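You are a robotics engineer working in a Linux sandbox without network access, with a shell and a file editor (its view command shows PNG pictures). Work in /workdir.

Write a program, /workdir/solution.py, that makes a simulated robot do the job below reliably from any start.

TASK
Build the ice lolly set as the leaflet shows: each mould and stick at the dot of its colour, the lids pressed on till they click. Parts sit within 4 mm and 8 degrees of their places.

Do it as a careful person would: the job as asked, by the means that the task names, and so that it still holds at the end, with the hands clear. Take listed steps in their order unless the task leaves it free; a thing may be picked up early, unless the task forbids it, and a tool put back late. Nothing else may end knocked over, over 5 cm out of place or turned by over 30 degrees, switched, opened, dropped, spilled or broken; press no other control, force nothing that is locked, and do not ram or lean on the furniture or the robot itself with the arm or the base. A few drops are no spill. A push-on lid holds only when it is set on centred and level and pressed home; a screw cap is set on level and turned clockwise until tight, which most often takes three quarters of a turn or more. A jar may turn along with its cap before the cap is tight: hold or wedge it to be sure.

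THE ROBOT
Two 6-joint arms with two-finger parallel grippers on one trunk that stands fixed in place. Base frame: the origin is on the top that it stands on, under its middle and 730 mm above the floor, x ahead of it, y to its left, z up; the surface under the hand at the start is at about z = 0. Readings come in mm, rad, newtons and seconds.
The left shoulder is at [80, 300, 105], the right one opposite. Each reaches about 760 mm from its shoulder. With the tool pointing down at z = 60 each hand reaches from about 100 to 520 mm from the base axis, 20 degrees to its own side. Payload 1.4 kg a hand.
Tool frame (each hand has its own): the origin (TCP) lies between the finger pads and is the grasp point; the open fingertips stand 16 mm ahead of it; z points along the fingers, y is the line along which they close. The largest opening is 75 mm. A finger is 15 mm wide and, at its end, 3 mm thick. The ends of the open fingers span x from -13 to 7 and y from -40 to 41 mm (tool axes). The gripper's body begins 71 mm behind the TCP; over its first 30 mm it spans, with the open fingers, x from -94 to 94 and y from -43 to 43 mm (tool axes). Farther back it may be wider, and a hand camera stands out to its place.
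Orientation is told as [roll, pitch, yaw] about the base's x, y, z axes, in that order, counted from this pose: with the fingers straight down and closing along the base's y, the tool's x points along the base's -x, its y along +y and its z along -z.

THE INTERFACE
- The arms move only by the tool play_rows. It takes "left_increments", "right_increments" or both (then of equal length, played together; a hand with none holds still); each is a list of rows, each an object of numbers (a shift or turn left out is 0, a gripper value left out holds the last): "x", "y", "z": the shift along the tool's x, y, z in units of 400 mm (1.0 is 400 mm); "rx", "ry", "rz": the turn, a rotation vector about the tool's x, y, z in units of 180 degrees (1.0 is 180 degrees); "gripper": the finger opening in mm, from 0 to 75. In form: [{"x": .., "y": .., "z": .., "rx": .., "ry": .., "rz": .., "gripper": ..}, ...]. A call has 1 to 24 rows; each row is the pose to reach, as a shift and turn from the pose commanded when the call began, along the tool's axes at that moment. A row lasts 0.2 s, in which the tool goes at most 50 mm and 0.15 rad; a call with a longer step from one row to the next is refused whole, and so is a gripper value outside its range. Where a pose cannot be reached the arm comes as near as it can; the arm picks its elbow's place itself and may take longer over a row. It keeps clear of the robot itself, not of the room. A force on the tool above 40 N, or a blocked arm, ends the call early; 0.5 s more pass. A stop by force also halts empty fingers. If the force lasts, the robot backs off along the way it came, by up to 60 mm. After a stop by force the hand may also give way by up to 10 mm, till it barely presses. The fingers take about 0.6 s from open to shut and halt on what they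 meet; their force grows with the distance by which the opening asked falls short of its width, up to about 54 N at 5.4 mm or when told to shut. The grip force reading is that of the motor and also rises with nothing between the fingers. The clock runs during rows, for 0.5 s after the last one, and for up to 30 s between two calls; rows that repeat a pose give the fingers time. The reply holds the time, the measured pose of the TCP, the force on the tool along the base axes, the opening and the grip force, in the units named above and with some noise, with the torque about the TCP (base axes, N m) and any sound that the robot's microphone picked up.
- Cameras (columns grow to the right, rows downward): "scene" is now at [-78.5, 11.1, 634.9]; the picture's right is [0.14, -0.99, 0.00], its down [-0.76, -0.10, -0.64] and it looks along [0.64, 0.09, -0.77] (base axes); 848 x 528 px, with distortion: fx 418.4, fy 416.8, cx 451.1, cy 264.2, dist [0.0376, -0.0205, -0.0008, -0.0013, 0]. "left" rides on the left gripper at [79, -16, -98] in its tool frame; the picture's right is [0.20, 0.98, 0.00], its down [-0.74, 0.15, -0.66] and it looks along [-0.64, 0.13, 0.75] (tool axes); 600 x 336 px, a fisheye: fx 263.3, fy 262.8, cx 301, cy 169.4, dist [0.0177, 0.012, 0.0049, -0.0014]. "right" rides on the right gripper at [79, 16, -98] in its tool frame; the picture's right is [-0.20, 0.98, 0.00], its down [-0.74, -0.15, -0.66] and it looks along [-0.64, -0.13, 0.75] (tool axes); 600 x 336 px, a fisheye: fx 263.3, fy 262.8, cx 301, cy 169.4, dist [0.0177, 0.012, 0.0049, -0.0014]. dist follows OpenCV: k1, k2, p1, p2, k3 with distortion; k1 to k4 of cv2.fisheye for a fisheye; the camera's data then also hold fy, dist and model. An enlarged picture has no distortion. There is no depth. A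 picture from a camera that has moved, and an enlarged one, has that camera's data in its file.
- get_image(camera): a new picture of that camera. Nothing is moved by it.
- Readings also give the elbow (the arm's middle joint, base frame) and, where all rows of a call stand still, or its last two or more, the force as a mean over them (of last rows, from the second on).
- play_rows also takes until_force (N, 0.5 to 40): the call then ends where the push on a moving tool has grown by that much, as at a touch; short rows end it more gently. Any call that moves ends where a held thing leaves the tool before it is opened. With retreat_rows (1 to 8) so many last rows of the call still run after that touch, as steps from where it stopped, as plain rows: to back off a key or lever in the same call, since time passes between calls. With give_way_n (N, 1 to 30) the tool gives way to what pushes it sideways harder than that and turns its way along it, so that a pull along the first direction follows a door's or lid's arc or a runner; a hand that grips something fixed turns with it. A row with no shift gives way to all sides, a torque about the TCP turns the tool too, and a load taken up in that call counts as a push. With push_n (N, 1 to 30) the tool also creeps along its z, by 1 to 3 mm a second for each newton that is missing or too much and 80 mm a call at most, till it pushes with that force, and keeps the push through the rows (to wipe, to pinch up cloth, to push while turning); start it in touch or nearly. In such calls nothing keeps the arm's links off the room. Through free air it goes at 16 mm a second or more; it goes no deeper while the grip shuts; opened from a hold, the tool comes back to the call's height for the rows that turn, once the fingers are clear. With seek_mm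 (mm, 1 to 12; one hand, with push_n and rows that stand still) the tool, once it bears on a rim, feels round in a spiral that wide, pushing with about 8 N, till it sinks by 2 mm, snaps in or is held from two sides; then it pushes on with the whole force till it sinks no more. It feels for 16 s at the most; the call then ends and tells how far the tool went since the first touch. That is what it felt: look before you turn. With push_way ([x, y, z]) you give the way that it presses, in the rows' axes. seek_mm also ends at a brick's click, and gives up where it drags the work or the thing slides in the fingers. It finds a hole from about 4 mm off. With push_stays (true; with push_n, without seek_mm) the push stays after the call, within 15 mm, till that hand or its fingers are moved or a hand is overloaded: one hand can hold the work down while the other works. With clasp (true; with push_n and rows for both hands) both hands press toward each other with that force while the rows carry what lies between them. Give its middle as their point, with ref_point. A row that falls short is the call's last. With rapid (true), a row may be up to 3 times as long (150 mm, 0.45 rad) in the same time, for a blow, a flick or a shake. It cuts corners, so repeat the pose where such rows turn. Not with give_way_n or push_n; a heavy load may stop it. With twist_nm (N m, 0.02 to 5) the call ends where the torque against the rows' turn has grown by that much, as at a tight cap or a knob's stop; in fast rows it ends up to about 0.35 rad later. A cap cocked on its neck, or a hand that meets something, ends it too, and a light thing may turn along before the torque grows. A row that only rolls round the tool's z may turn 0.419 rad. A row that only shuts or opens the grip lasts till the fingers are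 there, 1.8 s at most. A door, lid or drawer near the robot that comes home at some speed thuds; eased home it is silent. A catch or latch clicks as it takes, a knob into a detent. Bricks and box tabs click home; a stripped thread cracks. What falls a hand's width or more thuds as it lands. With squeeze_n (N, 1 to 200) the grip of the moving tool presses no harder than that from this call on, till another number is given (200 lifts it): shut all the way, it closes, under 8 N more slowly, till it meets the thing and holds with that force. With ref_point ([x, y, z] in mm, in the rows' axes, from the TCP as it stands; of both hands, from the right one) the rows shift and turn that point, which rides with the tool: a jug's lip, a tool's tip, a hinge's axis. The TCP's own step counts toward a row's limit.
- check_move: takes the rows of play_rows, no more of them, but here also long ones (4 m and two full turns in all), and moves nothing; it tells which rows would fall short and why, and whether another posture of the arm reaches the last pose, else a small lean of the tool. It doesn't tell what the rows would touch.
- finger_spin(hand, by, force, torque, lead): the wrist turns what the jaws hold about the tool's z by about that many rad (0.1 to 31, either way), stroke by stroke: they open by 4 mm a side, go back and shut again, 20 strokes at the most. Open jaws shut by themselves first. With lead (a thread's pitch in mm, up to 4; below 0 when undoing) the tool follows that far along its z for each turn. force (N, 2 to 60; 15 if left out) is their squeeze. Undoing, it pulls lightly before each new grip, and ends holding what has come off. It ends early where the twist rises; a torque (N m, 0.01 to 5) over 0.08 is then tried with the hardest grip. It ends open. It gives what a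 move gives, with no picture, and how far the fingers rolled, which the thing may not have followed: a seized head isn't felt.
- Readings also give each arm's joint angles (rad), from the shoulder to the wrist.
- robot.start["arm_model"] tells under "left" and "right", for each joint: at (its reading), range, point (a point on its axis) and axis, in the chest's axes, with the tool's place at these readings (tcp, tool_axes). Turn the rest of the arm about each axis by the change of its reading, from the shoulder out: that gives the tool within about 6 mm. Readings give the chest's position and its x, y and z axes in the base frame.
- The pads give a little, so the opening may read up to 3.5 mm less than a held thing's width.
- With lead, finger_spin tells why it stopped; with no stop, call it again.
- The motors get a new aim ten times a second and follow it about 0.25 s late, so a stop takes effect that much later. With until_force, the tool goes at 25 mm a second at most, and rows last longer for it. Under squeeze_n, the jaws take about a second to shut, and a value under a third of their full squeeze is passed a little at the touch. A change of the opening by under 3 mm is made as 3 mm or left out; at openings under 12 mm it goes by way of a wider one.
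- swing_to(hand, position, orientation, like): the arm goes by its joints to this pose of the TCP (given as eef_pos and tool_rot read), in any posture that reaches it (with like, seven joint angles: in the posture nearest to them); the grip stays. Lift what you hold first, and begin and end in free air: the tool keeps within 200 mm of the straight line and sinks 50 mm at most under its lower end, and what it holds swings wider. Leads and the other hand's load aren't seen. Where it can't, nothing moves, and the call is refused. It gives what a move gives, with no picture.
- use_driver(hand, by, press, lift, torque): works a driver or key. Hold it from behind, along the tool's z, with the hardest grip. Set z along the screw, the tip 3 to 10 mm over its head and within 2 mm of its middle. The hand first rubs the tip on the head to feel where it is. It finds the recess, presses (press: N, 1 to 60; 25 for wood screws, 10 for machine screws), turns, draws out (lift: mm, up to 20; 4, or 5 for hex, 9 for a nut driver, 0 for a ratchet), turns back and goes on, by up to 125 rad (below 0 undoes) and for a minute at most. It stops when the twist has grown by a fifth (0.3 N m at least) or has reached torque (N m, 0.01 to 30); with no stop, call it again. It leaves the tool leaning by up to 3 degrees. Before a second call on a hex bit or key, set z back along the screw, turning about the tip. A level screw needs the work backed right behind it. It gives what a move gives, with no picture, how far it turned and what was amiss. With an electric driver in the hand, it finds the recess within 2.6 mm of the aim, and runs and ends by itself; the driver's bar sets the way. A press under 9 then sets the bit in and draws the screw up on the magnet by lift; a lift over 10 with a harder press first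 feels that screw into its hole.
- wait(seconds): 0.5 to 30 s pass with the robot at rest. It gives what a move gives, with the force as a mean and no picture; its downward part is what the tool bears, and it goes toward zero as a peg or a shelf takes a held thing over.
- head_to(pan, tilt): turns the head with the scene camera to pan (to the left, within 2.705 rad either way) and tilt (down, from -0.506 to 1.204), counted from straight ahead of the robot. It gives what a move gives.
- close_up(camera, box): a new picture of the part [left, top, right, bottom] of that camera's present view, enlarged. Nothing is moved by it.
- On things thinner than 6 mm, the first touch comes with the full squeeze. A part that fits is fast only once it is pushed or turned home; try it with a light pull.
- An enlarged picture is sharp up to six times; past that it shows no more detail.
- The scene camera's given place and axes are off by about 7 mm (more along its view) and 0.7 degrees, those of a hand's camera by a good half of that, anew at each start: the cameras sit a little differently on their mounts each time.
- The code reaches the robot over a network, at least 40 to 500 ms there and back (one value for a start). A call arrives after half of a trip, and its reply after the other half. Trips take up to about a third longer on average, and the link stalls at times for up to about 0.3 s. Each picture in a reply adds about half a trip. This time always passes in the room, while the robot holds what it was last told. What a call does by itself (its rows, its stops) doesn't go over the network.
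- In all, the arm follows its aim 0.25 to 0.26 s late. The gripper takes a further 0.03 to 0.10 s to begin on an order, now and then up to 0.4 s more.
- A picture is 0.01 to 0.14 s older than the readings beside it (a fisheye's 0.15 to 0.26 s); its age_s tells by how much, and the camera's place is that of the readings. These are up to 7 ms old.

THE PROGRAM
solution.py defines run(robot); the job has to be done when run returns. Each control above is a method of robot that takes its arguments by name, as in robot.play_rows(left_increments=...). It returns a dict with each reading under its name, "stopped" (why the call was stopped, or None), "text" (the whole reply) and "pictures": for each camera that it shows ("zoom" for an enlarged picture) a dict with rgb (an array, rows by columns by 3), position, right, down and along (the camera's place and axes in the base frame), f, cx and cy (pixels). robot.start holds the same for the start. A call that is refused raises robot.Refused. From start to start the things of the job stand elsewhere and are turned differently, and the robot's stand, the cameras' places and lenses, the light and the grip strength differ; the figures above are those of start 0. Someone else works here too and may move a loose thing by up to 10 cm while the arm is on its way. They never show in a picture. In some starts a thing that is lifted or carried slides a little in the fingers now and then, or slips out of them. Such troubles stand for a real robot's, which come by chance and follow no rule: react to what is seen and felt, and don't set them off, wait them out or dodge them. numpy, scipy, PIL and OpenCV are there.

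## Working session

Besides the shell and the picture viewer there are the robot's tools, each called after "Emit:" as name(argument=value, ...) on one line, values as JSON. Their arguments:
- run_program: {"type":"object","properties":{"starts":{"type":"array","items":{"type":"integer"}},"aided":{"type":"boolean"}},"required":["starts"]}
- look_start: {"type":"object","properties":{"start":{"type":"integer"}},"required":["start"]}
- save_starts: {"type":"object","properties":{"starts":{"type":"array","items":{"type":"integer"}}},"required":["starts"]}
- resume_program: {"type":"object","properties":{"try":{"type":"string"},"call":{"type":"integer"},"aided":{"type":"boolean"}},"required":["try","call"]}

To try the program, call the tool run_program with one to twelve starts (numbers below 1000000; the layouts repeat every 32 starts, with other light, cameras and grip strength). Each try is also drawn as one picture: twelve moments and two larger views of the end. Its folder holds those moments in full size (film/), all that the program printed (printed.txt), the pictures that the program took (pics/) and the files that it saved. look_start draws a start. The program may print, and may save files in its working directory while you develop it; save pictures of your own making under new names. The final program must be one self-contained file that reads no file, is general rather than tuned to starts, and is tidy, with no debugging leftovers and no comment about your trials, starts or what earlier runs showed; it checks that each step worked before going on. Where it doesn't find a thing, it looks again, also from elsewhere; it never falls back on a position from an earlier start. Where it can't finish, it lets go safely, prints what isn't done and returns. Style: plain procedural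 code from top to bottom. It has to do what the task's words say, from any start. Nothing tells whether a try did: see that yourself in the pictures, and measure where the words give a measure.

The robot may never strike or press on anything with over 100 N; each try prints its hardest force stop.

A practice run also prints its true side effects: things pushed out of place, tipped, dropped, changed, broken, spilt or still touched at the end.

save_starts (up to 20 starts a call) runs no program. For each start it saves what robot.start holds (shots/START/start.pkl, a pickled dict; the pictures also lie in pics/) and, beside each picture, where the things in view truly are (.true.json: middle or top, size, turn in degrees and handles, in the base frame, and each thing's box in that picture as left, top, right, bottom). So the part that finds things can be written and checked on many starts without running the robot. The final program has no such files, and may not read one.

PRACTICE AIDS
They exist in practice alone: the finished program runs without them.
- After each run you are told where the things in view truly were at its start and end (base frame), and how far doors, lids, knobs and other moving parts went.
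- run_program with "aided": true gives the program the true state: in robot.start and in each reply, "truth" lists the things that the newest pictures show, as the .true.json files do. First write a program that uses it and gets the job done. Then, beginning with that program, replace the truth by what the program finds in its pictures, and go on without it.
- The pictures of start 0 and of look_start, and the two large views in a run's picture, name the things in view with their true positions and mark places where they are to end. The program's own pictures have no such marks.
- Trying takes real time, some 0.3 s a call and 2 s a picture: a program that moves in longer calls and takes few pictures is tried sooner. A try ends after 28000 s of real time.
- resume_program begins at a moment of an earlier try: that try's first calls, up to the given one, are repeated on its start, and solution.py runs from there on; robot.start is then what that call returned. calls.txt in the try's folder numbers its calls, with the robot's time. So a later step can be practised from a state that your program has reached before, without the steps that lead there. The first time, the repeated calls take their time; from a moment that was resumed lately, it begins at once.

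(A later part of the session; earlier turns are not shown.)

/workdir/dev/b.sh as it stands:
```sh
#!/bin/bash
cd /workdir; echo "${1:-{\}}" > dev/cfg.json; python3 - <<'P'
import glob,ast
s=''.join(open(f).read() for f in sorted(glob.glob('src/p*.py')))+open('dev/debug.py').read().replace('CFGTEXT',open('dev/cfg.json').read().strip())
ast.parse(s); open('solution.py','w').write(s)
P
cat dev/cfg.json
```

```bash
cd /workdir; cat src/p8*.py
```

```text
# ---------------------------------------------------------------- handling parts

def stand_of(job):
    return [job.base] + [item for item in job.parts if item.seat is not None]


def slip_of(arm, share=1.0):
    """How the held part may have moved: mostly along the pads, and turning between them. A thin one lies flat on them."""
    tilt = (0.15 if arm.width < 11 else 1.5 * share) * DEG
    return freedom([arm.held], arm.T, (3 * share, 0.8 * share, 3 * share, tilt, 5 * share * DEG, tilt))


def look(job, arm, points, targets, freedoms, rough=()):
    """Fits the targets to close views from the hand and from the head, and puts the hand's pose right."""
    views = [close_view(job, camera, points) for camera in (arm.hand, "scene")]
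    riders = [views[0]] + ([] if arm.held is None else [arm.held])
    doubt = spread(1 + norm(arm.T[:2, 3] - job.base.T[:2, 3]) / 120, 1.2, 0.3, 0.3)
    cameras = [freedom(riders, arm.T, doubt), freedom(views[1:], arm.T, spread(0.5, 0.5, 0.02, 0.02))]
    fit(views, targets, freedoms + cameras, everything(job), rough=rough)
    T = views[0].T @ inv(arm.mount)
    arm.fix, arm.T = T @ inv(arm.T) @ arm.fix, T
    if arm.held is not None:
        arm.grasp = inv(T) @ arm.held.T
    return views


def plain_to_see(item):
    return item.match > 0.55 and item.support > 0.45 * item.seen and item.seen > 0.8 * item.shape.radius


def around(item, margin):
    return corners_of(item) + margin * unit(corners_of(item) - middle_of(item))


def try_poses(job, views, item, poses, play):
    """While the item does not fit the views well, fits it from each of these poses, and keeps the best."""
    best = item.support, item.match, item.seen, item.T
    for (reaches, rough), T in product([((), ()), ((3, 2, 2, 1.2), ()), ((3, 2, 2, 1.2), (9, 6, 4))], poses):
        if best[1] < 0.78:
            item.T = T
            fit(views, [item], [play()], everything(job), reaches + (0.7, 0.4, 0.3), rough)
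            best = max(best, (item.support, item.match, item.seen, item.T), key=lambda trial: trial[0])
    item.support, item.match, item.seen, item.T = best


def see_held(job, arm, *others):
    """Finds how the part lies in the fingers, also where it has slid or lies in one of the other ways."""
    item, expected = arm.held, arm.grasp
    views = look(job, arm, around(item, 12), [item], [slip_of(arm)])
    slips = [(0, 0, turn) for turn in (0, 18, -18, 45, -45)] + [(8, 0, 0), (-8, 0, 0), (0, 8, 0), (0, -8, 0)]
    grasps = [*others] + [pose((x, 0, z), Y * turn * DEG) @ expected for x, z, turn in slips]
    try_poses(job, views, item, arm.T @ grasps, lambda: slip_of(arm, 3))
    arm.grasp = inv(arm.T) @ item.T if plain_to_see(item) else expected
    item.T = arm.T @ arm.grasp
    return views


def take_hold(job, arm, item, grip):
    """Shuts the fingers on the item, which comes into line with them, and checks that they hold it."""
    set_fingers(job, arm, 0, 45)
    if not max(grip.width - 5, 1) < arm.opening < grip.opening - SPARE + 3:
        set_fingers(job, arm, grip.opening)
        raise Stuck(f"the fingers missed the {item.colour} {item.kind}")
    off = offset(arm.T, item.T @ grip.coming @ inv(arm.T)) * (1, 0, 1, 0, 1, 0)
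    arm.held, arm.width, arm.grasp, item.sunk = item, grip.width, pose(off[:3], off[3:]) @ inv(grip.tool), -1


def present_grip(arm):
    return np.rec.array([(inv(arm.grasp), arm.width, inv(arm.grasp), arm.width + SPARE, 0)], GRIP)


def let_go(job, arm):
    set_fingers(job, arm, arm.width + 9)
    arm.held = None


def come_to(job, arm, item, tool, opening):
    """Takes the hand to just over a pose in the item's axes, after a close look at the item."""
    expected = item.T
    travel(job, arm, link_angles(arm, above(arm, item.T @ tool, STANDOFF)), opening)
    settle(job, arm, above(arm, item.T @ tool, STANDOFF - 8), 3, 2)
    loose = 0.1 if in_holder(item) else 1
    views = look(job, arm, around(item, 12), [item], [play_of(item, 4, 0.5, 2 * loose, 4 * loose)], (5,))
    try_poses(job, views, item, [expected], lambda: play_of(item, 12, 3, 10 * loose, 12 * loose))
    check_side(views, item, everything(job))
    if not plain_to_see(item):
        forget(job, item)
        if job.failures % 2:
            survey(job, arm.hand)
        raise Stuck(f"the {item.colour} {item.kind} is not where it was")
    if not alike_poses(item.kind, item.T, expected, 9, 12 * DEG):
        raise Stuck(f"the {item.colour} {item.kind} has moved")
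    settle(job, arm, above(arm, item.T @ tool, 24), 1.5, 3)


def leave(job, arm, item, T):
    """Takes the hand off the item, and sees whether it lies at T."""
    reach(job, arm, above(arm, arm.T, STANDOFF))
    item.T, item.shifts = T, item.shifts + 1
    put_at_rest(job, item)
    look(job, arm, around(item, 25), [item], [play_of(item, 4, 0.5, 2, 4)])
    if not plain_to_see(item):
        forget(job, item)


def drag(job, arm, item, touch, shift):
    come_to(job, arm, item, touch, 0)
    T = item.T @ touch
    settle(job, arm, raised(T, 5), 1.2, 3)
    reach(job, arm, raised(T, -2), 3)
    press(job, arm, 3)
    reach(job, arm, arm.T, force=3)
    reach(job, arm, shift @ T, 4, force=3)
    leave(job, arm, item, shift @ item.T)


def foot_shows(view, item):
    uv = pixels(view, carry(item.T, np.outer(range(6, 20), Z)))
    return (likeness(colours_at(view, uv[None]), item.colour, pale=True) * in_picture(view, uv)).mean() > 0.5


def pick(job, arm, item, grip):
    come_to(job, arm, item, grip.coming, grip.opening)
    lying, lift, may_jam = item.T, lift_for(job, item) + 4, in_holder(item)
    if norm(settle(job, arm, lying @ grip.coming, 1.1, 4)) > 5:
        raise Stuck(f"something is in the way of the {item.colour} {item.kind}")
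    take_hold(job, arm, item, grip)
    T = pose(np.clip((lying - arm.T @ arm.grasp)[:3, 3], -2, 2)) @ arm.T
    reach(job, arm, above(arm, T, max(lift, STANDOFF), lift), 7)
    check_hold(arm)
    views = see_held(job, arm, inv(grip.coming) @ grip.tool @ arm.grasp)
    if may_jam and item.match < 0.85 and not any(foot_shows(view, item) for view in views):
        settle(job, arm, T, 1.5, 2)
        let_go(job, arm)
        leave(job, arm, item, lying)
        raise Stuck(f"the {item.colour} stick jams in its holder and lifts the tray")


def hand_over(job, plan):
    """The other hand takes the part, which is held up for it."""
    item, giver, taker, grip = plan.item, plan.arm, other_arm(job, plan.arm), plan.second
    travel(job, giver, link_angles(giver, plan.meeting @ inv(giver.grasp)))
    see_held(job, giver)
    travel(job, taker, link_angles(taker, item.T @ grip.tool @ slide(Z, -STANDOFF)), grip.opening)
    look(job, taker, around(item, 12), [item], [play_of(item, 2, 2, 2, 2)], (4,))
    giver.grasp = inv(giver.T) @ item.T
    check_hold(giver)
    if not plain_to_see(item):
        raise Stuck(f"the {taker.hand} camera does not make out the {item.colour} {item.kind}")
    settle(job, taker, item.T @ grip.tool @ slide(Z, -22), 1.5, 3)
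    if norm(settle(job, taker, item.T @ grip.tool, 0.8, 3)) > 4:
        raise Stuck("the hands are in each other's way")
    take_hold(job, taker, item, grip)
    let_go(job, giver)
    reach(job, giver, giver.T @ slide(Z, -STANDOFF))
    check_hold(taker)
    park(job, giver)
    see_held(job, taker)


def find_stand(job):
    """Finds the base anew, with all that stands on it; says whether it has moved."""
    stand, before = stand_of(job), job.base.T
    for item in stand[1:]:     # what leant under a push comes upright again
        drawn = nearest_pose(item, drawn_pose(job, item.kind, item.seat))
        if not alike_poses(item.kind, item.T, drawn, 2.2, 1.3 * DEG):
            item.T = drawn
    T = base_by_dots(job, wide_view(job, "scene"))
    if T is not None and gap_between(T, before)[0] > 4:
        for item in stand:
            item.T = T @ inv(before) @ item.T
    view = close_view(job, "scene", around(job.base, 25))
    dots = dots_on(job.base, job.dots)
    marks = dots + [job.base] + seated(job, "deck")
    fit([view], marks, [freedom(stand + dots, job.base.T, spread(8, 0.01, 0.002, 3))], everything(job),
        (4, 3, 2, 1.2, 0.7, 0.4, 0.3))
    if sum(plain_to_see(mark) * (1 if mark.kind == "dot" else 3) for mark in marks) < 3:
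        raise Stuck("the stand is not to be seen")
    return norm(corners_of(job.base) - carry(before, job.base.shape.corners), axis=1).max() > 2


def aim(job, arm, x, afresh):
    """Looks at the held part together with its seat and all that stands near. Gives the tool's pose for the part to be home.

    From close by the part hides its seat, which is then taken to be much where it was seen before.
    """
    item, hosts = arm.held, hosts_of(job, arm.held.kind, x)
    marks = [mark for kind in KINDS for mark in seated(job, kind) if abs(mark.seat - x) < 45 or "deck" in (kind, item.kind)]
    for mark in marks if afresh else ():
        if mark.kind != "deck":
            mark.T = nearest_pose(mark, seat_pose(job, mark.kind, mark.seat))
    sway = np.array([1.3, 0.7, 0.2, 0.7 * DEG, 1 * DEG, 0.8 * DEG]) * (1 if afresh else 0.35)
    freedoms = [slip_of(arm, 0.5 if afresh else 0.15), freedom(stand_of(job), job.base.T, spread(1, 0.02, 0.01, 0.3))]
    freedoms += [freedom([mark], mark.T @ pose(mark.shape.middle), sway) for mark in marks]
    mouth = carry(drawn_pose(job, item.kind, x), square(KINDS[item.kind].depth - 12, 70, 70))
    expected = arm.grasp
    views = look(job, arm, np.vstack([around(item, 6), mouth]), [item, job.base] + marks, freedoms)
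    try_poses(job, views, item, [arm.T @ expected], lambda: slip_of(arm, 0.5))
    arm.grasp = inv(arm.T) @ item.T
    if afresh and any(host.match < 0.35 and host.seen > host.shape.radius for host in hosts):
        raise Stuck(f"the seat of the {item.colour} {item.kind} is not as it was")
    unmoved = item.match > 0.45 and alike_poses(item.kind, arm.grasp, expected, 1.5, 2 * DEG)
    if not unmoved and not plain_to_see(item):
        see_held(job, arm)
        if not plain_to_see(item):
            raise Stuck(f"the {item.colour} {item.kind} does not show in the fingers")
    return nearest_pose(item, seat_pose(job, item.kind, x)) @ inv(arm.grasp)


def press(job, arm, force):
    """Pushes straight down with about this force, and eases off again."""
    bent = np.clip(arm.q + yielding(arm, arm.angles, force), JOINT_LOW, JOINT_HIGH)
    play(job, arm, list(between(arm, [arm.command, bent], 7)[1:]))
    play(job, arm, list(between(arm, [arm.command, arm.q], 15)[1:]))


def height_over(arm, home):
    """How far the held part still has to go down."""
    return (arm.T @ arm.grasp - home @ arm.grasp)[2, 3]


def press_on(job, arm, home):
    """Presses the lid harder and harder till it clicks. On the mould's rim it is only rubbed round, to find the mouth."""
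    clicks, rim = job.clicks, 4 if job.failures else 3.2
    reach(job, arm, raised(home, -1), 3)
    if height_over(arm, home) > rim:
        rounds = [pose(point) @ home for diameter in (5, 9) for point in circle(1, diameter, count=12)]
        drive(job, arm, link_angles(arm, np.array(rounds)))
        reach(job, arm, raised(home, -1), 3)
    for force in (8, 22, 31):
        if job.clicks == clicks and (force < 10 or height_over(arm, home) < rim):
            press(job, arm, force)
    return job.clicks > clicks


def slide_in(job, arm, home, depth):
    """Lowers the part in stages, with a light push wherever it sticks; says whether it can be let go.

    What binds deep in its seat is left to slide home, as pulling it out would lift what it sits in.
    """
    for height in [depth - 4] * (arm.held.kind == "stick") + [*range(depth - 14, 3, -13), 0]:
        settle(job, arm, raised(home, height - 1.5), 1.2, 2)
        if arm.held.kind == "stick" and height + 3 < height_over(arm, home) < depth - 11:
            reach(job, arm, raised(home, height_over(arm, home)))
            return True
        for force in (4, 8, 13):
            if height_over(arm, home) > (height + 3 if height else 1) and (force < 10 or height_over(arm, home) < depth - 3):
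                press(job, arm, force)
        if height_over(arm, home) > height + 3:
            return height_over(arm, home) < 0.4 * depth
    return True


def insert(job, arm, sight, goal, depth):
    """Lines the part up by sight over its goal and lowers it in, this deep. Where it sticks, it is lifted for a new try."""
    for _ in range(3):
        home = sight(job, arm, goal, afresh=True)
        settle(job, arm, raised(home, depth + 14), 2, 2)
        for _ in range(3):
            settle(job, arm, raised(home, depth + 5), 1.2, 3)
            before, home = home, sight(job, arm, goal, afresh=False)
            if norm((home @ arm.grasp - before @ arm.grasp)[:3, 3] * (1, 1, 0.5)) < 1.8:
                break
        settle(job, arm, raised(home, depth + 2), 0.6 if depth < 30 else 0.9, 7)
        if press_on(job, arm, home) if arm.held.kind == "lid" else slide_in(job, arm, home, depth):
            return let_go(job, arm)
        reach(job, arm, raised(home, depth + 20), 7)
    raise Stuck(f"the {arm.held.colour} {arm.held.kind} does not go in")


def in_place(job, item, x):
    T = drawn_pose(job, item.kind, x)
    level = abs(middle_of(item)[2] - carry(T, item.shape.middle)[2]) < 2
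    return plain_to_see(item) and level and alike_poses(item.kind, item.T, T, 4.5, (12 if item.kind == "filler" else 6) * DEG)


def place(job, arm, x):
    item = arm.held
    for _ in range(3):
        costs, goals = seat_costs(job, arm, item, x, present_grip(arm), -2)
        if not np.isfinite(costs[0]):
            raise Stuck(f"the {item.colour} {item.kind} lies badly in the fingers")
        travel(job, arm, link_angles(arm, raised(goals[0] @ inv(arm.grasp), KINDS[item.kind].depth + 20)))
        if not find_stand(job):
            break
    insert(job, arm, aim, x, KINDS[item.kind].depth)
    item.seat = x
    reach(job, arm, above(arm, arm.T, STANDOFF))
    item.T = nearest_pose(item, seat_pose(job, item.kind, x))
    marks = [item] + (hosts_of(job, item.kind, x) or [job.base])
    views = look(job, arm, around(item, 25), marks, [play_of(item, 2, 2, 3, 3)])
    if item.kind != "lid" and not in_place(job, item, x):
        item.seat = None
        try_poses(job, views, item, [raised(item.T, height) for height in (0, 8)], lambda: play_of(item, 8, 8, 10, 10))
        if not plain_to_see(item):
            forget(job, item)
        raise Stuck(f"the {item.colour} {item.kind} is not in its place")


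def free_spot(job, arm, x):
    """A pose in which the held part can be let go on the table, and from which it is easy to bring to its seat."""
    item, kind, count = arm.held, KINDS[arm.held.kind], 2500
    things, held_at = obstacles(job, item), item.T
    for ways, drop in ((kind.steady, 0), (kind.steady, 6), ([0], 0), (kind.steady, 15), (range(len(kind.rests)), 30)):
        rests = np.array([resting(item.kind, None, kind.rests[k] @ same, 0, np.zeros(3)).T for k in ways for same in kind.same])
        poses = spin(Z, job.random.uniform(-np.pi, np.pi, count)) @ rests[job.random.integers(len(rests), size=count)]
        poses[:, :2, 3] += job.random.uniform((130, -450), (520, 450), (count, 2))
        free = clearance(balls_of(thing(item.kind, T=poses)), [other for other in things if other.kind != "table"], 70)
        poses, free = raised(poses[free > 15], drop), free[free > 15]
        costs = awkwardness(arm, poses @ inv(arm.grasp), np.full(len(poses), arm.width + 9), 8, things) - free / 30
        trials = []
        for k in best_few(costs + (poses[:, 2, 2] < 0.9), 12):
            item.T = raised(poses[k], -drop)
            trials.append((costs[k] + min(plan_for(job, item, x, False).cost, 7), k))
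        item.T = held_at
        if trials:
            return poses[min(trials)[1]]
    raise Stuck(f"there is no room to put the {item.colour} {item.kind} down")


def aim_at_holder(job, arm, place, afresh):
    """Looks at the held stick and the tray. Gives the tool's pose for the stick to stand at this place in the tray's axes."""
    item, tray = arm.held, stick_trays(job)[0]
    marks = [tray] + list(filter(in_holder, job.parts))
    look(job, arm, np.vstack([around(item, 6), carry(tray.T @ place, square(0, 120, 60))]), [item] + marks,
         [slip_of(arm, 1 if afresh else 0.5), freedom(marks, tray.T @ place, spread(2, 0.01, 0.002, 1))])
    if not plain_to_see(item) or tray.match < 0.5:
        raise Stuck(f"the {item.colour} stick does not show over its holder")
    return tray.T @ place @ inv(arm.grasp)


def put_in_holder(job, arm, T):
    """Stands the held stick in the holder at T."""
    item, tray = arm.held, stick_trays(job)[0]
    place = inv(tray.T) @ T
    travel(job, arm, link_angles(arm, raised(T @ inv(arm.grasp), HOLDER + 20)))
    insert(job, arm, aim_at_holder, place, HOLDER)
    leave(job, arm, item, tray.T @ place)


def put_down(job, arm):
    """Sets the held part on a free spot of the table, or a stick in a holder if it can."""
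    item, x = arm.held, seat_for(job, arm.held)
    plan = plan_by_holder(job, item, x, arm, present_grip(arm))
    if plan.cost < np.inf and job.failures < 7:
        return put_in_holder(job, arm, plan.holder)
    T = free_spot(job, arm, x)
    travel(job, arm, link_angles(arm, above(arm, T @ inv(arm.grasp), STANDOFF)))
    settle(job, arm, raised(T @ inv(arm.grasp), 6), 1.5, 3)
    settle(job, arm, raised(T @ inv(arm.grasp), -2), 1, 3)
    let_go(job, arm)
    leave(job, arm, item, T)


# ---------------------------------------------------------------- the job

AHEAD, ASIDE = (0, 0.9), [(0.7, 0.95), (-0.7, 0.95), (0, 1.2)]      # the head's pan and tilt


def empty_seats(job):
    """The seats that are still empty in the first unfinished step, each as kind, colour and place along the base."""
    row = list(zip(job.dots, SEATS))[::-1]
    steps = {"frame": [("blue", x) for x in SOCKETS], "deck": [("blue", 0)], "mould": row,
             "lid": [("white", x) for _, x in row], "stick": row, "filler": [("pink", FILLER_SEAT)]}
    for kind, seats in steps.items():
        empty = [(kind, colour, x) for colour, x in seats if not seated(job, kind, x)]
        if empty:
            return empty
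    return []


def seat_for(job, item):
    return next(x for _, colour, x in empty_seats(job) if colour == item.colour)


def back_off(job, arm):
    """Where the hand is close to something, takes it up or back, whichever leaves it more room."""
    things = obstacles(job, arm.held) + parts_now(other_arm(job, arm))
    poses = [arm.T, above(arm, arm.T, 35), arm.T @ pose(-Z * 35)]
    gaps = clearance(arm_balls(arm, link_angles(arm, np.array(poses)), arm.opening, arm.held is not None), things)
    if gaps[0] < 8:
        reach(job, arm, poses[1] if gaps[1] > min(gaps[2], 4) else poses[2])


def clear_hands(job):
    """After a step that failed: backs the hands off and parks the empty ones. Gives the arm that holds a part, if any."""
    take_in(job, job.robot.wait(seconds=1))
    for arm in sorted(job.arms.values(), key=lambda arm: arm.held is not None):
        if lost_hold(arm):
            forget(job, arm.held)
            arm.held = None
        back_off(job, arm)
        if arm.held is None:
            park(job, arm)
    return next((arm for arm in job.arms.values() if arm.held is not None), None)


def go_on_with(job, arm):
    """Tries again to seat the held part, first as it is and then with the other hand. Failing that, puts it down."""
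    item, x = arm.held, seat_for(job, arm.held)
    see_held(job, arm)
    if job.failures < 3 and np.isfinite(seat_costs(job, arm, item, x, present_grip(arm), -2)[0][0]):
        return place(job, arm, x)
    plan = cheapest(plan_passing(job, item, x, arm, present_grip(arm)))
    if job.failures > 4 or plan.cost == np.inf:
        return put_down(job, arm)
    hand_over(job, plan)
    place(job, other_arm(job, arm), x)


def all_found(job):
    return not any(missing(job, colour) for colour in WANTED)


def look_round(job, ways):
    """Looks for the parts that are not known with the head, ahead first and then these other ways."""
    survey(job, "scene")
    if ways and not all_found(job):
        for pan, tilt in ways:
            if not all_found(job):
                turn_head(job, pan, tilt)
                survey(job, "scene")
        turn_head(job, *AHEAD)
        wide_view(job, "scene")


def look_from_above(job, colour, kind):
    """Looks for a part with the hands' cameras, over the stand and over each patch of the table."""
    for spot in [middle_of(job.base)[:2]] + [(x, side * y) for y in (170, 420) for x in (240, 460) for side in (1, -1)]:
        arm = job.arms["left" if spot[1] > 0 else "right"]
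        for angles in viewpoints(job, arm, square(20, 200, 200, spot), 2):
            if kind in missing(job, colour):
                travel(job, arm, angles)
                take_in(job, job.robot.wait(seconds=0.5))
                survey(job, arm.hand)
        park(job, arm)


def find_in_seats(job):
    """A part that is missing may have dropped into its seat. A lid there has yet to be pressed on."""
    for kind, colour, x in empty_seats(job):
        if kind in missing(job, colour):
            item = thing(kind, colour, seat_pose(job, kind, x))
            view = close_view(job, "scene", around(item, 25))
            fit([view], [item], [play_of(item, 2, 2, 3, 3)], everything(job))
            if plain_to_see(item):
                job.parts.append(item)


def take_stock(job):
    """Makes sure that the loose parts lie where they are thought to, and looks for those that don't."""
    forget_the_gone(job)
    if not all_found(job):
        park_both(job)
        find_stand(job)
        find_in_seats(job)
        look_round(job, ASIDE if job.failures else [])
    find_stick_tray(job)
    for kind, colour, x in empty_seats(job):
        if job.failures > 1 and kind in missing(job, colour):
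            look_from_above(job, colour, kind)
        for item in loose_parts(job):
            if (item.kind, item.colour) == (kind, colour) and kind != "lid" and in_place(job, item, x):
                item.seat = x


def turn_head(job, pan, tilt):
    take_in(job, job.robot.head_to(pan=pan, tilt=tilt))


def prepare(job):
    """Finds the base, the room and the parts, and calibrates both arms."""
    turn_head(job, *AHEAD)
    for arm in job.arms.values():
        play(job, arm, [PARKED])
    for pan, tilt in [AHEAD] + ASIDE:
        turn_head(job, pan, tilt)
        if find_base(job):
            break
    else:
        raise Stuck("the base is not to be seen")
    turn_head(job, *AHEAD)
    view = wide_view(job, "scene")
    find_room(job, view)
    look_round(job, ASIDE)
    find_trays(job, view)
    for arm in job.arms.values():
        for _ in range(3):
            seen, moved = calibrate(job, arm), find_stand(job)
            if seen and not moved:
                break
        else:
            raise Stuck(f"the {arm.hand} camera does not make out the base")


def fill_a_seat(job):
    plan = choose(job, empty_seats(job))
    arm = plan.arm
    park(job, other_arm(job, arm))
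    if hasattr(plan, "shift"):
        return drag(job, arm, plan.item, plan.touch, plan.shift)
    pick(job, arm, plan.item, plan.grip)
    if plan.meeting is not None:
        hand_over(job, plan)
        arm = other_arm(job, arm)
    if plan.x is None:
        put_down(job, arm)
    else:
        place(job, arm, plan.x)


def build(job):
    for _ in range(70):
        try:
            holder = clear_hands(job) if job.failures else None
            if holder is not None:
                go_on_with(job, holder)
            else:
                take_stock(job)
                if not empty_seats(job):
                    return
                fill_a_seat(job)
            job.failures = 0
        except Stuck as why:
            job.failures += 1
            if job.failures > 7:
                raise
            print("Trying again:", why)


def finish(job):
    """Takes the hands clear, and tells what is not done."""
    if job.base is not None:
        for _ in range(3):
            try:
                holder = clear_hands(job)
                if holder is not None:
                    put_down(job, holder)
                    park(job, holder)
                break
            except Stuck as why:
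                print("The hands are not yet clear:", why)
    left = [f"{item.colour} {item.kind}" for item in loose_parts(job)]
    left += [f"{colour} {kind} (not found)" for colour in WANTED for kind in missing(job, colour)]
    print("Not in place: " + ", ".join(left) if left else "The set is built.")


def run(robot):
    job = Record(robot=robot, arms={hand: new_arm(robot.start, hand) for hand in SIDE}, white={}, lenses={},
                 scene_mount=np.eye(4), room=[thing("table", T=UPRIGHT), thing("trunk", T=UPRIGHT)], fixtures=[],
                 parts=[], base=None, dots=None, clicks=0, failures=0, random=np.random.default_rng(0))
    try:
        prepare(job)
        build(job)
    except Stuck as why:
        print("Giving up:", why)
    finish(job)
```

```bash
cd /workdir; python3 dev/f4.py 059 | tail -20; cp -r src src_bak10; dev/b.sh '{"keep":1,"resume":"/workdir/runs/059_start154/job_323.pkl","seats":8}'; grep -n "" dev/debug.py | head -120
```

```text
55 5
ok first high [-0.3  0.1  0.9  1.2  1.6  2.2  2.3  2.5  2.7] [2.0, 2.1, 2.1, 2.2, 2.2, 2.2, 2.3, 2.4, 2.5, 2.7]
ok at {1: 0, 2: 55, 3: 0, 4: 0}
059_start153 536 left 28 21 [4.4] [-0.5  1.  -0.6] [-0.5  0.5  1.3  1.1  0.   0.1] [ 0.   0.  -0.5]
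059_start157 482 left 48 28 [3.7] [-0.8  0.4  0.8] [-0.6  0.5  1.2  1.1 -0.4 -0.9] [-0.4 -0.3 -0.2]
059_start159 386 left 48 11 [6.3] [ 0.1 -0.5  0.4] [-0.9  0.5  1.2  1.3 -0.1 -0.6] [-0.1  0.7  0.1]
059_start160 561 left 48 21 [5.7] [ 0.3 -0.1  0.2] [-0.2 -0.1  2.   1.1 -0.3  1.9] [ 0.3 -0.3  0.5]
059_start160 582 left 48 21 [5.1] [ 0.4 -0.5  0.8] [-0.2 -0.1  2.   1.1 -0.3  1.9] [-0.2 -0.1  0.3]
48 51 4
28 4 1
15 0 0
{"keep":1,"resume":"/workdir/runs/059_start154/job_323.pkl","seats":8}
1:
2:
3:# ======== development hooks
4:import pickle as _pk, os as _os, time as _tm, copy as _cp, traceback as _tb, json as _js
5:np.set_printoptions(precision=1, suppress=True, linewidth=200)
6:_CFG = _js.loads('''CFGTEXT''')
7:_LOG = open('log.txt', 'w', buffering=1)
8:_G = Record(n=0, t=0, job=None, t0=_tm.time(), k=0, pics=[])
9:_print = print
10:def _p(*a): _print(f'[{_G.n} {_G.t:.0f}s {_tm.time()-_G.t0:.0f}r]', *a, file=_LOG)
11:class _Robot:
12:    def __init__(s, r): s.r = r; s.start = r.start; s.Refused = r.Refused
13:    def __getattr__(s, name):
14:        f = getattr(s.r, name)
15:        def call(**k):
16:            out = f(**k); _G.n += 1; _G.t = out.get('t', _G.t); _G.last = out
17:            if name in ('close_up', 'get_image'): _G.pics = _G.pics[-1:] + [out['pictures']]
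18:            if name == 'play_rows':
19:                extra = [l for l in out['text'].split('\n') if not l.startswith(('left_', 'right_', 't:', 'chest', 'head'))]
20:                extra = [l for l in extra if l.strip() and not l.startswith(('stops so far', 'hardest'))]
21:                if 'heard' in out['text'] and _CFG.get('keys'): _p(list(out))
22:                extra = [l for l in extra if 'joints allow' not in l]
23:                if (extra and _CFG.get('text')) or out['stopped'] or any(w in out['text'] for w in ('sound', 'short', 'click', 'thud', 'leant', 'heard')): _p('   TEXT', extra)
24:            return out
25:        return call
26:def _say(t): return f"{t.colour} {t.kind} {middle_of(t)} yaw {np.degrees(heading(t.T[:3,1]))-90:.1f} tilt {np.degrees(np.arccos(np.clip(t.T[2,2],-1,1))):.1f} m {getattr(t,'match',0):.2f}/{getattr(t,'seen',0):.0f}"
27:def _six(v): return np.r_[v[:3], np.degrees(v[3:])]
28:def _overlay(view, things, scene):
29:    im = (255 * np.clip(view.image / np.percentile(view.image, 99.5), 0, 1) ** .75).astype(np.uint8)[..., ::-1].copy()
30:    for t in things:
31:        for u, v in edge_points(view, t, scene, 6).uv: cv2.circle(im, (int(u * 16), int(v * 16)), 13, (255, 0, 255) if t.colour != 'purple' else (0, 255, 0), -1, cv2.LINE_AA, 4)
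32:    return cv2.resize(im, (im.shape[1] * 500 // im.shape[0], 500), interpolation=cv2.INTER_AREA)
33:def _shot(views, things, scene, tag):
34:    _os.makedirs('dbg', exist_ok=True)
35:    cv2.imwrite(f'dbg/{_G.n:04d}_{tag}.jpg', np.hstack([_overlay(v, things, scene) for v in views]), [1, 88])
36:def _wrap(name):
37:    def deco(new):
38:        old = globals()[name]; globals()[name] = lambda *a, **k: new(old, *a, **k)
39:    return deco
40:def _slim(v):
41:    v = _cp.copy(v); v.image = np.float16(v.image); return v
42:@_wrap('look')
43:def _(old, job, arm, points, targets, freedoms, *a):
44:    T0, g0, fix0 = arm.T, arm.grasp, arm.fix
45:    pre = _pk.dumps((_bare(job), arm.hand, points, targets, freedoms, a)) if _CFG.get('keep') else 0
46:    views = old(job, arm, points, targets, freedoms, *a)
47:    who = _tb.extract_stack()[-3].name
48:    _p('  look', who, 'hand', _six(offset(pose(T0[:3, 3]), arm.T @ inv(T0))), '|', *[_six(f.moved) for f in freedoms[:2]], '|', *[f'{t.kind} {t.match:.2f}/{t.seen:.0f}' for t in targets])
49:    _shot(views, targets, everything(job), who)
50:    _pk.dump((_G.n, who, arm.hand, targets[0].kind, arm.q, arm.trail, fix0, arm.fix, arm.T, arm.grasp), open('looks.pkl', 'ab'))
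51:    if _CFG.get('keep'): _pk.dump((pre, _G.pics[-2:], who), open(f'dbg/{_G.n:04d}.pkl', 'wb'))
52:    return views
53:@_wrap('find_stand')
54:def _(old, job):
55:    T = job.base.T; r = old(job); _p('  stand', _six(offset(T, job.base.T @ inv(T))), f'{job.base.match:.2f}'); return r
56:@_wrap('fit_arm')
57:def _(old, job, arm, s):
58:    before = _six(offset(job.base.T, s[-1][1] @ inv(arm.T @ arm.mount))); old(job, arm, s)
59:    _p('  cal', arm.hand, len(s), f'm {job.base.match:.2f} pred', before, 'after', _six(offset(job.base.T, s[-1][1] @ inv(arm.T @ arm.mount))))
60:@_wrap('calibrate')
61:def _(old, job, arm):
62:    if _CFG.get('survey'):
63:        _save(job, 'job_0.pkl'); v = wide_view(job, 'scene'); _shot([v], job.parts + [job.base], everything(job), 'survey'); raise SystemError('done')
64:    r = old(job, arm); _p('calibrated', arm.hand, 'zero', np.degrees(arm.zero), 'mount', _six(offset(np.eye(4), inv(arm.told_mount) @ arm.mount)), 'stand', _six(offset(job.base.T, arm.stand))); return r
65:@_wrap('settle')
66:def _(old, job, arm, T, *a):
67:    n = _G.n; left = old(job, arm, T, *a)
68:    _p('    settle', a, 'x', _G.n - n, f'z {T[2,3]:.1f} left', left, f'{np.degrees(gap_between(arm.T,T)[1]):.1f}deg F', np.array(_G.last[arm.hand + '_force'])); return left
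69:@_wrap('reach')
70:def _(old, job, arm, T, *a, **k):
71:    P = arm.T[:3, 3]; old(job, arm, T, *a, **k)
72:    if _CFG.get('reach'): _p('      reach', T[:3, 3] - P, 'err', T[:3, 3] - arm.T[:3, 3], f'{np.degrees(gap_between(arm.T,T)[1]):.1f}deg bias', np.round(np.degrees(arm.bias) * 100))
73:@_wrap('route')
74:def _(old, job, arm, *a):
75:    way, gaps = old(job, arm, *a); _p('    route', arm.hand, len(way), f'gaps {gaps[0]:.0f} {gaps.min():.0f} {gaps[-1]:.0f}', way[-1]); return way, gaps
76:@_wrap('set_fingers')
77:def _(old, job, arm, *a):
78:    old(job, arm, *a); _p('    fingers', *a, '->', arm.opening, _G.last[arm.hand + '_grip_force'])
79:@_wrap('press')
80:def _(old, job, arm, f):
81:    z = arm.T[:3, 3].copy(); old(job, arm, f); _p('    press', f, 'moved', arm.T[:3, 3] - z, 'high', arm.held and round(arm.held.T[2, 3] - 81, 1), 'clicks', job.clicks)
82:@_wrap('survey')
83:def _(old, job, *a):
84:    n = len(job.parts); old(job, *a)
85:    _p('survey', a, 'missing', [(c, missing(job, c)) for c in WANTED if missing(job, c)])
86:    for t in job.parts[n:]: _p('   ', _say(t))
87:@_wrap('choose')
88:def _(old, job, seats):
89:    plan = old(job, seats)
90:    if hasattr(plan, 'shift'): _p('PLAN DRAG', _say(plan.item), plan.arm.hand, plan.cost, plan.shift[:2, 3], (plan.item.T @ plan.touch)[:3, 2] * 100); return plan
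91:    T = plan.item.T @ plan.grip.coming
92:    _p('PLAN', _say(plan.item), 'x', plan.x, plan.arm.hand, f'cost {plan.cost:.1f} skew {np.degrees(gap_between(plan.grip.tool, plan.grip.coming)[1]):.0f} tilt {np.degrees(np.arccos(-T[2,2])):.0f}', [f'{g.width:.0f} {g.tool[:3, 3]} {g.tool[:3, 2]}' for g in [plan.grip] + ([plan.second] if plan.meeting is not None else [])], 'meet' if plan.meeting is not None else '')
93:    return plan
94:@_wrap('place')
95:def _(old, job, arm, x):
96:    item = arm.held
97:    try: old(job, arm, x)
98:    finally: _p('PLACED' if item.seat is not None else 'FAILED', _say(item), 'off', carry(inv(drawn_pose(job, item.kind, x)), middle_of(item)) - item.shape.middle)
99:def print(*a): _p('PRINT', *a); _print(*a)
100:@_wrap('forget')
101:def _(old, job, item):
102:    _p('FORGET', _tb.extract_stack()[-3].name, _say(item)); old(job, item)
103:def _bare(job):
104:    j = _cp.copy(job); j.robot = None; j.lenses = {c: Record(lens=v.lens, image=np.zeros(v.image.shape[:2] + (0,))) for c, v in job.lenses.items()}
105:    return j
106:def _save(job, name): _pk.dump(_bare(job), open(name, 'wb'))
107:@_wrap('take_stock')
108:def _(old, job):
109:    _G.job = job; _save(job, f'job_{_G.n}.pkl')
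110:    if (empty_seats(job) or [[0]])[0][0] == _CFG.get('until') or _G.k >= _CFG.get('seats', 99): raise SystemError('done')
111:    _G.k += 1; old(job)
112:def _load(name):
113:    job = _pk.load(open(name, 'rb'))
114:    for t in job.room + everything(job): t.shape = SHAPES[t.kind]; t.__dict__.setdefault('shifts', 0)
115:    for a in job.arms.values(): a.__dict__.setdefault('astray', False)
116:    if hasattr(job, 'scene_fix'): job.scene_mount = inv(inv(job.scene_fix) @ job.scene_T) @ job.scene_T
117:    return job
118:_run = run
119:def run(robot):
120:    robot = _Robot(robot)
```

Emit:
resume_program(try="059_start154", call=323)

```text
start 154: the program ran to its end; ended at 663 s after 312 calls; force stops 0; side effects: none; picture: runs/060_start154/film.png
truly, at the start (base frame, mm): lolly stand base middle [374.0, -13.0, 13.0], turned -92.0 degrees; end frame middle [416.0, -346.0, 43.0], turned 8.0 degrees; end frame middle [480.0, -337.0, 43.0], turned 8.0 degrees; mould deck middle [372.0, -256.0, 24.0], turned 8.0 degrees; lolly mould middle [405.0, 420.0, 38.0], turned -11.0 degrees; lolly stick middle [443.0, 294.0, 58.0], turned 0.0 degrees; lolly mould middle [547.0, 371.0, 38.0], turned -32.0 degrees; lolly stick middle [337.0, 294.0, 58.0], turned 0.0 degrees; lolly mould middle [311.0, 365.0, 47.0], turned 172.0 degrees; lolly stick middle [499.0, 294.0, 58.0], turned 0.0 degrees; lolly mould middle [464.0, 460.0, 38.0], turned -32.0 degrees; lolly stick middle [391.0, 294.0, 58.0], turned 0.0 degrees; lolly mould middle [239.0, 377.0, 38.0], turned -24.0 degrees; lolly stick middle [283.0, 294.0, 58.0], turned 0.0 degrees; lolly filler middle [469.0, -65.0, 32.0], turned 128.0 degrees; drip lid middle [336.0, 226.0, 17.0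], turned 3.0 degrees
truly, at the end (base frame, mm): lolly stand base middle [374.0, -13.0, 13.0], turned -92.0 degrees; end frame middle [380.0, 118.0, 46.0], turned 88.0 degrees; end frame middle [369.0, -145.0, 46.0], turned 88.0 degrees; mould deck middle [375.0, -13.0, 65.0], turned -92.0 degrees; lolly mould middle [379.0, 87.0, 50.0], turned -92.0 degrees; lolly stick middle [443.0, 294.0, 58.0], turned 0.0 degrees; lolly mould middle [377.0, 47.0, 50.0], turned -92.0 degrees; lolly stick middle [337.0, 294.0, 58.0], turned 0.0 degrees; lolly mould middle [376.0, 7.0, 50.0], turned 88.0 degrees; lolly stick middle [498.0, 294.0, 58.0], turned 0.0 degrees; lolly mould middle [374.0, -33.0, 50.0], turned -92.0 degrees; lolly stick middle [374.0, -32.0, 85.0], turned -93.0 degrees; lolly mould middle [372.0, -73.0, 50.0], turned -92.0 degrees; lolly stick middle [391.0, 295.0, 58.0], turned 0.0 degrees; lolly filler middle [469.0, -65.0, 32.0], turned 128.0 degrees; drip lid middle [379.0, 87.0, 89.0], turned 88.0 degrees
seated 14 calls 635 real 471
```

```bash
cd /workdir; grep -v "route\|      " runs/060_start154/log.txt | cut -c1-200 | head -60; cat src/p*.py > solution.py; python3 -c "import ast;ast.parse(open('solution.py').read())"
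```

```text
[325 0s 149r] PLAN yellow mould [461.1 463.   37.5] yaw -211.6 tilt 0.0 m 0.89/184 x 20 left cost 5.5 skew 0 tilt 67 ['22 [ 0.  12.1 70.9] [ 0.  -0.9 -0.4]'] 
[328 348s 153r]     settle (3, 2) x 1 z 107.9 left [-0.  -0.3 -0.4] 0.1deg F [0.  0.5 2.1]
[330 348s 155r]   look come_to hand [ 3.2 -0.1 -0.5 -0.2 -0.1 -0. ] | [1.9 1.6 0.1 0.  0.2 2.5] | mould 0.99/191
[331 349s 155r]     settle (1.5, 3) x 1 z 95.1 left [-0.   0.8  0.4] 0.2deg F [-3.   0.9  0.3]
[332 350s 156r]     settle (1.1, 4) x 1 z 71.1 left [ 0.2  0.7 -0.1] 0.3deg F [0.9 0.2 3.1]
[333 352s 157r]     fingers 0 45 -> 21.1 40.9
[336 354s 159r]   look see_held hand [ 0.2  0.6 -1.2 -0.1 -0.   0. ] | [-1.9  1.1 -0.7 -2.3  1.8 -1.2] | mould 0.84/289
[340 365s 169r]   stand [ 0.1  0.5 -0.   0.   0.  -0.3] 0.36
[342 365s 171r]   look aim hand [-1.  -2.3 -1.   0.  -0.1 -0.3] | [-0.1  0.1  0.2 -0.2  0.3 -0.1] [-0.3  0.  -0.   0.  -0.   0.1] | mould 0.95/221 base 0.74/88 deck 1.00/205 mould 0.43/35 mould 0.87/1
[344 367s 172r]     settle (2, 2) x 2 z 150.2 left [0.6 0.5 0.8] 0.2deg F [ 0.5 -0.9  0.6]
[345 368s 173r]     settle (1.2, 3) x 1 z 141.2 left [ 0.4  0.7 -1.7] 0.7deg F [-2.2  0.6  1.8]
[347 368s 174r]   look aim hand [-0.   1.  -1.1 -0.  -0.1  0.1] | [-0.  -0.   0.  -0.   0.1  0. ] [ 0.4  0.  -0.  -0.   0.   0. ] | mould 0.91/223 base 0.76/82 deck 0.95/260 mould 0.73/39 mould 0.86/1
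[349 370s 175r]     settle (0.9, 7) x 2 z 138.2 left [ 0.6 -0.2  0.1] 0.2deg F [-0.8  0.2 -1.6]
[351 372s 177r]     settle (1.2, 2) x 2 z 120.7 left [ 0.9 -0.5  0.3] 0.3deg F [-1.4  3.7  0. ]
[352 373s 178r]     settle (1.2, 2) x 1 z 107.7 left [ 0.6 -0.2 -1. ] 0.2deg F [-0.9  0.3  2. ]
[354 375s 180r]     settle (1.2, 2) x 2 z 94.7 left [-1.4  1.3 -2.8] 0.8deg F [-2.2  2.8  0.1]
[356 376s 182r]     settle (1.2, 2) x 2 z 78.7 left [ -4.8   3.4 -12.9] 2.9deg F [-2.5  3.2  3. ]
[358 378s 185r]     press 4 moved [-0.7  1.9 -1.1] high -58.7 clicks 0
[360 382s 188r]     press 8 moved [-2.8  1.3 -8.1] high -67.1 clicks 0
[362 387s 193r]     press 13 moved [-0.1 -0.3  0.2] high -66.9 clicks 0
[363 388s 194r]     fingers 31.0 -> 31.0 0.1
[366 390s 197r]   look place hand [ 0.8 -0.1 -1.6 -0.1 -0.1  0.1] | [-0.9  0.3  0.  -0.2  0.1  0. ] | mould 0.93/115 deck 0.99/200
[366 390s 197r] PLACED yellow mould [374.  -32.   49.5] yaw 88.0 tilt 0.2 m 0.93/115 off [ 0.4 -1.8  0. ]
[368 390s 199r] PLAN white lid [187.2 122.7   7.5] yaw -201.1 tilt 0.0 m 1.00/171 x 60 right cost 2.9 skew 0 tilt 9 ['48 [-3.6  0.  20.2] [ 0.2  0.  -1. ]'] 
[373 404s 204r]     settle (3, 2) x 2 z 57.2 left [-0.9  0.1  0.9] 0.1deg F [-0.4  0.  -1.2]
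[375 404s 206r]   look come_to hand [ 2.  -0.4 -2.7 -0.1 -0.   0. ] | [-0.3 -0.2  0.4  0.6  0.4  0.1] | lid 0.99/202
[378 406s 207r]     settle (1.5, 3) x 3 z 44.6 left [-1.3  0.8  0.8] 0.2deg F [ 0.8  0.  -0.9]
[380 408s 207r]     settle (1.1, 4) x 2 z 20.6 left [0.6 0.8 0. ] 0.0deg F [0.1 2.2 0.3]
[381 410s 208r]     fingers 0 45 -> 47.0 41.0
[384 412s 211r]   look see_held hand [ 0.1  0.1  0.2 -0.1  0.   0. ] | [-0.   1.1  0.8 -0.3  0.1 -0.1] | lid 0.79/169
[387 415s 215r]   stand [-1.   0.   0.   0.  -0.  -0.1] 0.14
[389 415s 217r]   look aim hand [ 1.9  0.   0.5 -0.3  0.  -0. ] | [ 0.1  0.  -0.2  0.  -0.1  0. ] [ 0.7 -0.5 -0.   0.   0.   0.2] | lid 0.82/161 base 0.63/413 deck 0.99/998 mould 0.87/189 mould 0.82/1
[390 417s 218r]     settle (2, 2) x 1 z 121.7 left [ 0.8 -1.1  0.5] 0.2deg F [2.6 2.4 1. ]
[391 418s 218r]     settle (1.2, 3) x 1 z 112.7 left [ 1.  -0.4  0.3] 0.3deg F [2.8 4.4 1.2]
[393 418s 220r]   look aim hand [-0.4  0.1 -0.9 -0.1  0.1 -0. ] | [-0.   0.   0.  -0.1 -0.  -0. ] [ 0.2  0.1 -0.   0.   0.  -0. ] | lid 0.74/186 base 0.46/561 deck 0.98/845 mould 0.62/106 mould 0.80/1
[394 419s 221r]     settle (1.2, 3) x 1 z 112.7 left [ 0.2 -1.  -0.7] 0.1deg F [3.9 4.4 1.4]
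[396 419s 223r]   look aim hand [ 0.3 -0.  -0.8  0.   0.1  0.1] | [ 0.  -0.   0.1  0.   0.  -0. ] [ 0. -0. -0.  0.  0.  0.] | lid 0.80/183 base 0.43/565 deck 0.98/824 mould 0.56/109 mould 0.83/157
[401 424s 225r]     settle (0.6, 7) x 5 z 109.8 left [ 0.5 -0.2  0.5] 0.2deg F [2.  2.2 0.9]
[404 427s 228r]     press 8 moved [-0.1  0.  -0.4] high 0.8 clicks 0
[405 430s 230r]    TEXT ['heard: snap']
[406 431s 232r]     press 22 moved [-1.9  1.2 -1.8] high -1.1 clicks 1
[407 432s 232r]     fingers 57.0 -> 57.0 0.0
[410 433s 235r]   look place hand [ 1.6  0.1 -0.7 -0.1 -0.1  0. ] | [ 1.1  2.2 -0.9 -0.1  0.5 -0.2] | lid 0.93/299 mould 0.61/71
[410 433s 235r] PLACED white lid [374.8 -71.9  87.6] yaw 88.0 tilt 0.5 m 0.93/299 off [ 0.3  0.7 -0.9]
[412 433s 237r] PLAN white lid [389.7 218.1  16.5] yaw 0.6 tilt 0.0 m 0.97/198 x 20 left cost 3.5 skew 0 tilt 21 ['48 [-6.5  0.  21.9] [ 0.4  0.  -0.9]'] 
[415 444s 241r]     settle (3, 2) x 1 z 67.9 left [-0.9  0.8 -0.2] 0.2deg F [1.  0.1 2.6]
[417 444s 243r]   look come_to hand [ 0.2 -0.5 -0.8  0.  -0.1  0. ] | [-0.2 -0.   0.2  0.   0.2  0.1] | lid 0.98/390
[418 445s 243r]     settle (1.5, 3) x 1 z 55.1 left [-1.3  0.  -0. ] 0.2deg F [ 0.9 -0.6  1.5]
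[419 446s 244r]     settle (1.1, 4) x 1 z 31.1 left [-0.4 -0.3  0.3] 0.1deg F [0.3 0.1 1.5]
[420 447s 245r]     fingers 0 45 -> 47.0 41.5
[423 449s 248r]   look see_held hand [-1.1  0.8 -0.2  0.  -0.  -0. ] | [-1.4  0.6  1.4 -0.9 -0.8  0.5] | lid 0.89/292
[426 454s 253r]   stand [-0.1 -0.  -0.   0.  -0.   0. ] 0.33
[428 454s 255r]   look aim hand [-1.1  0.1 -0.9  0.  -0.3 -0.2] | [-0.3 -0.   0.4 -0.1  0.1 -0.1] [-0.1 -0.   0.   0.  -0.  -0. ] | lid 0.86/186 base 0.61/504 deck 0.99/1006 mould 0.78/47 mould 0.87/2
[429 456s 256r]     settle (2, 2) x 1 z 122.2 left [-0.5  0.1  3. ] 0.2deg F [ 5.  -5.5  2.9]
[430 457s 257r]     settle (1.2, 3) x 1 z 113.2 left [-0.2 -0.2 -0.4] 0.1deg F [ 6.5 -4.7  2.1]
[432 457s 259r]   look aim hand [-1.   0.9 -1.   0.2  0.  -0.1] | [ 0.   0.  -0.   0.  -0.3 -0. ] [ 0.2  0.   0.   0.  -0.   0. ] | lid 0.71/184 base 0.48/594 deck 0.97/842 mould 0.83/49 mould 0.75/11
[435 460s 261r]     settle (0.6, 7) x 3 z 109.8 left [-0.3  0.2  0.8] 0.1deg F [ 6.2 -7.   2.1]
[438 464s 265r]     press 8 moved [ 0.1 -0.1 -0.7] high 0.9 clicks 1
[439 467s 268r]    TEXT ['heard: snap']
[440 469s 270r]     press 22 moved [-0.9 -0.6 -1.1] high -0.3 clicks 2
```

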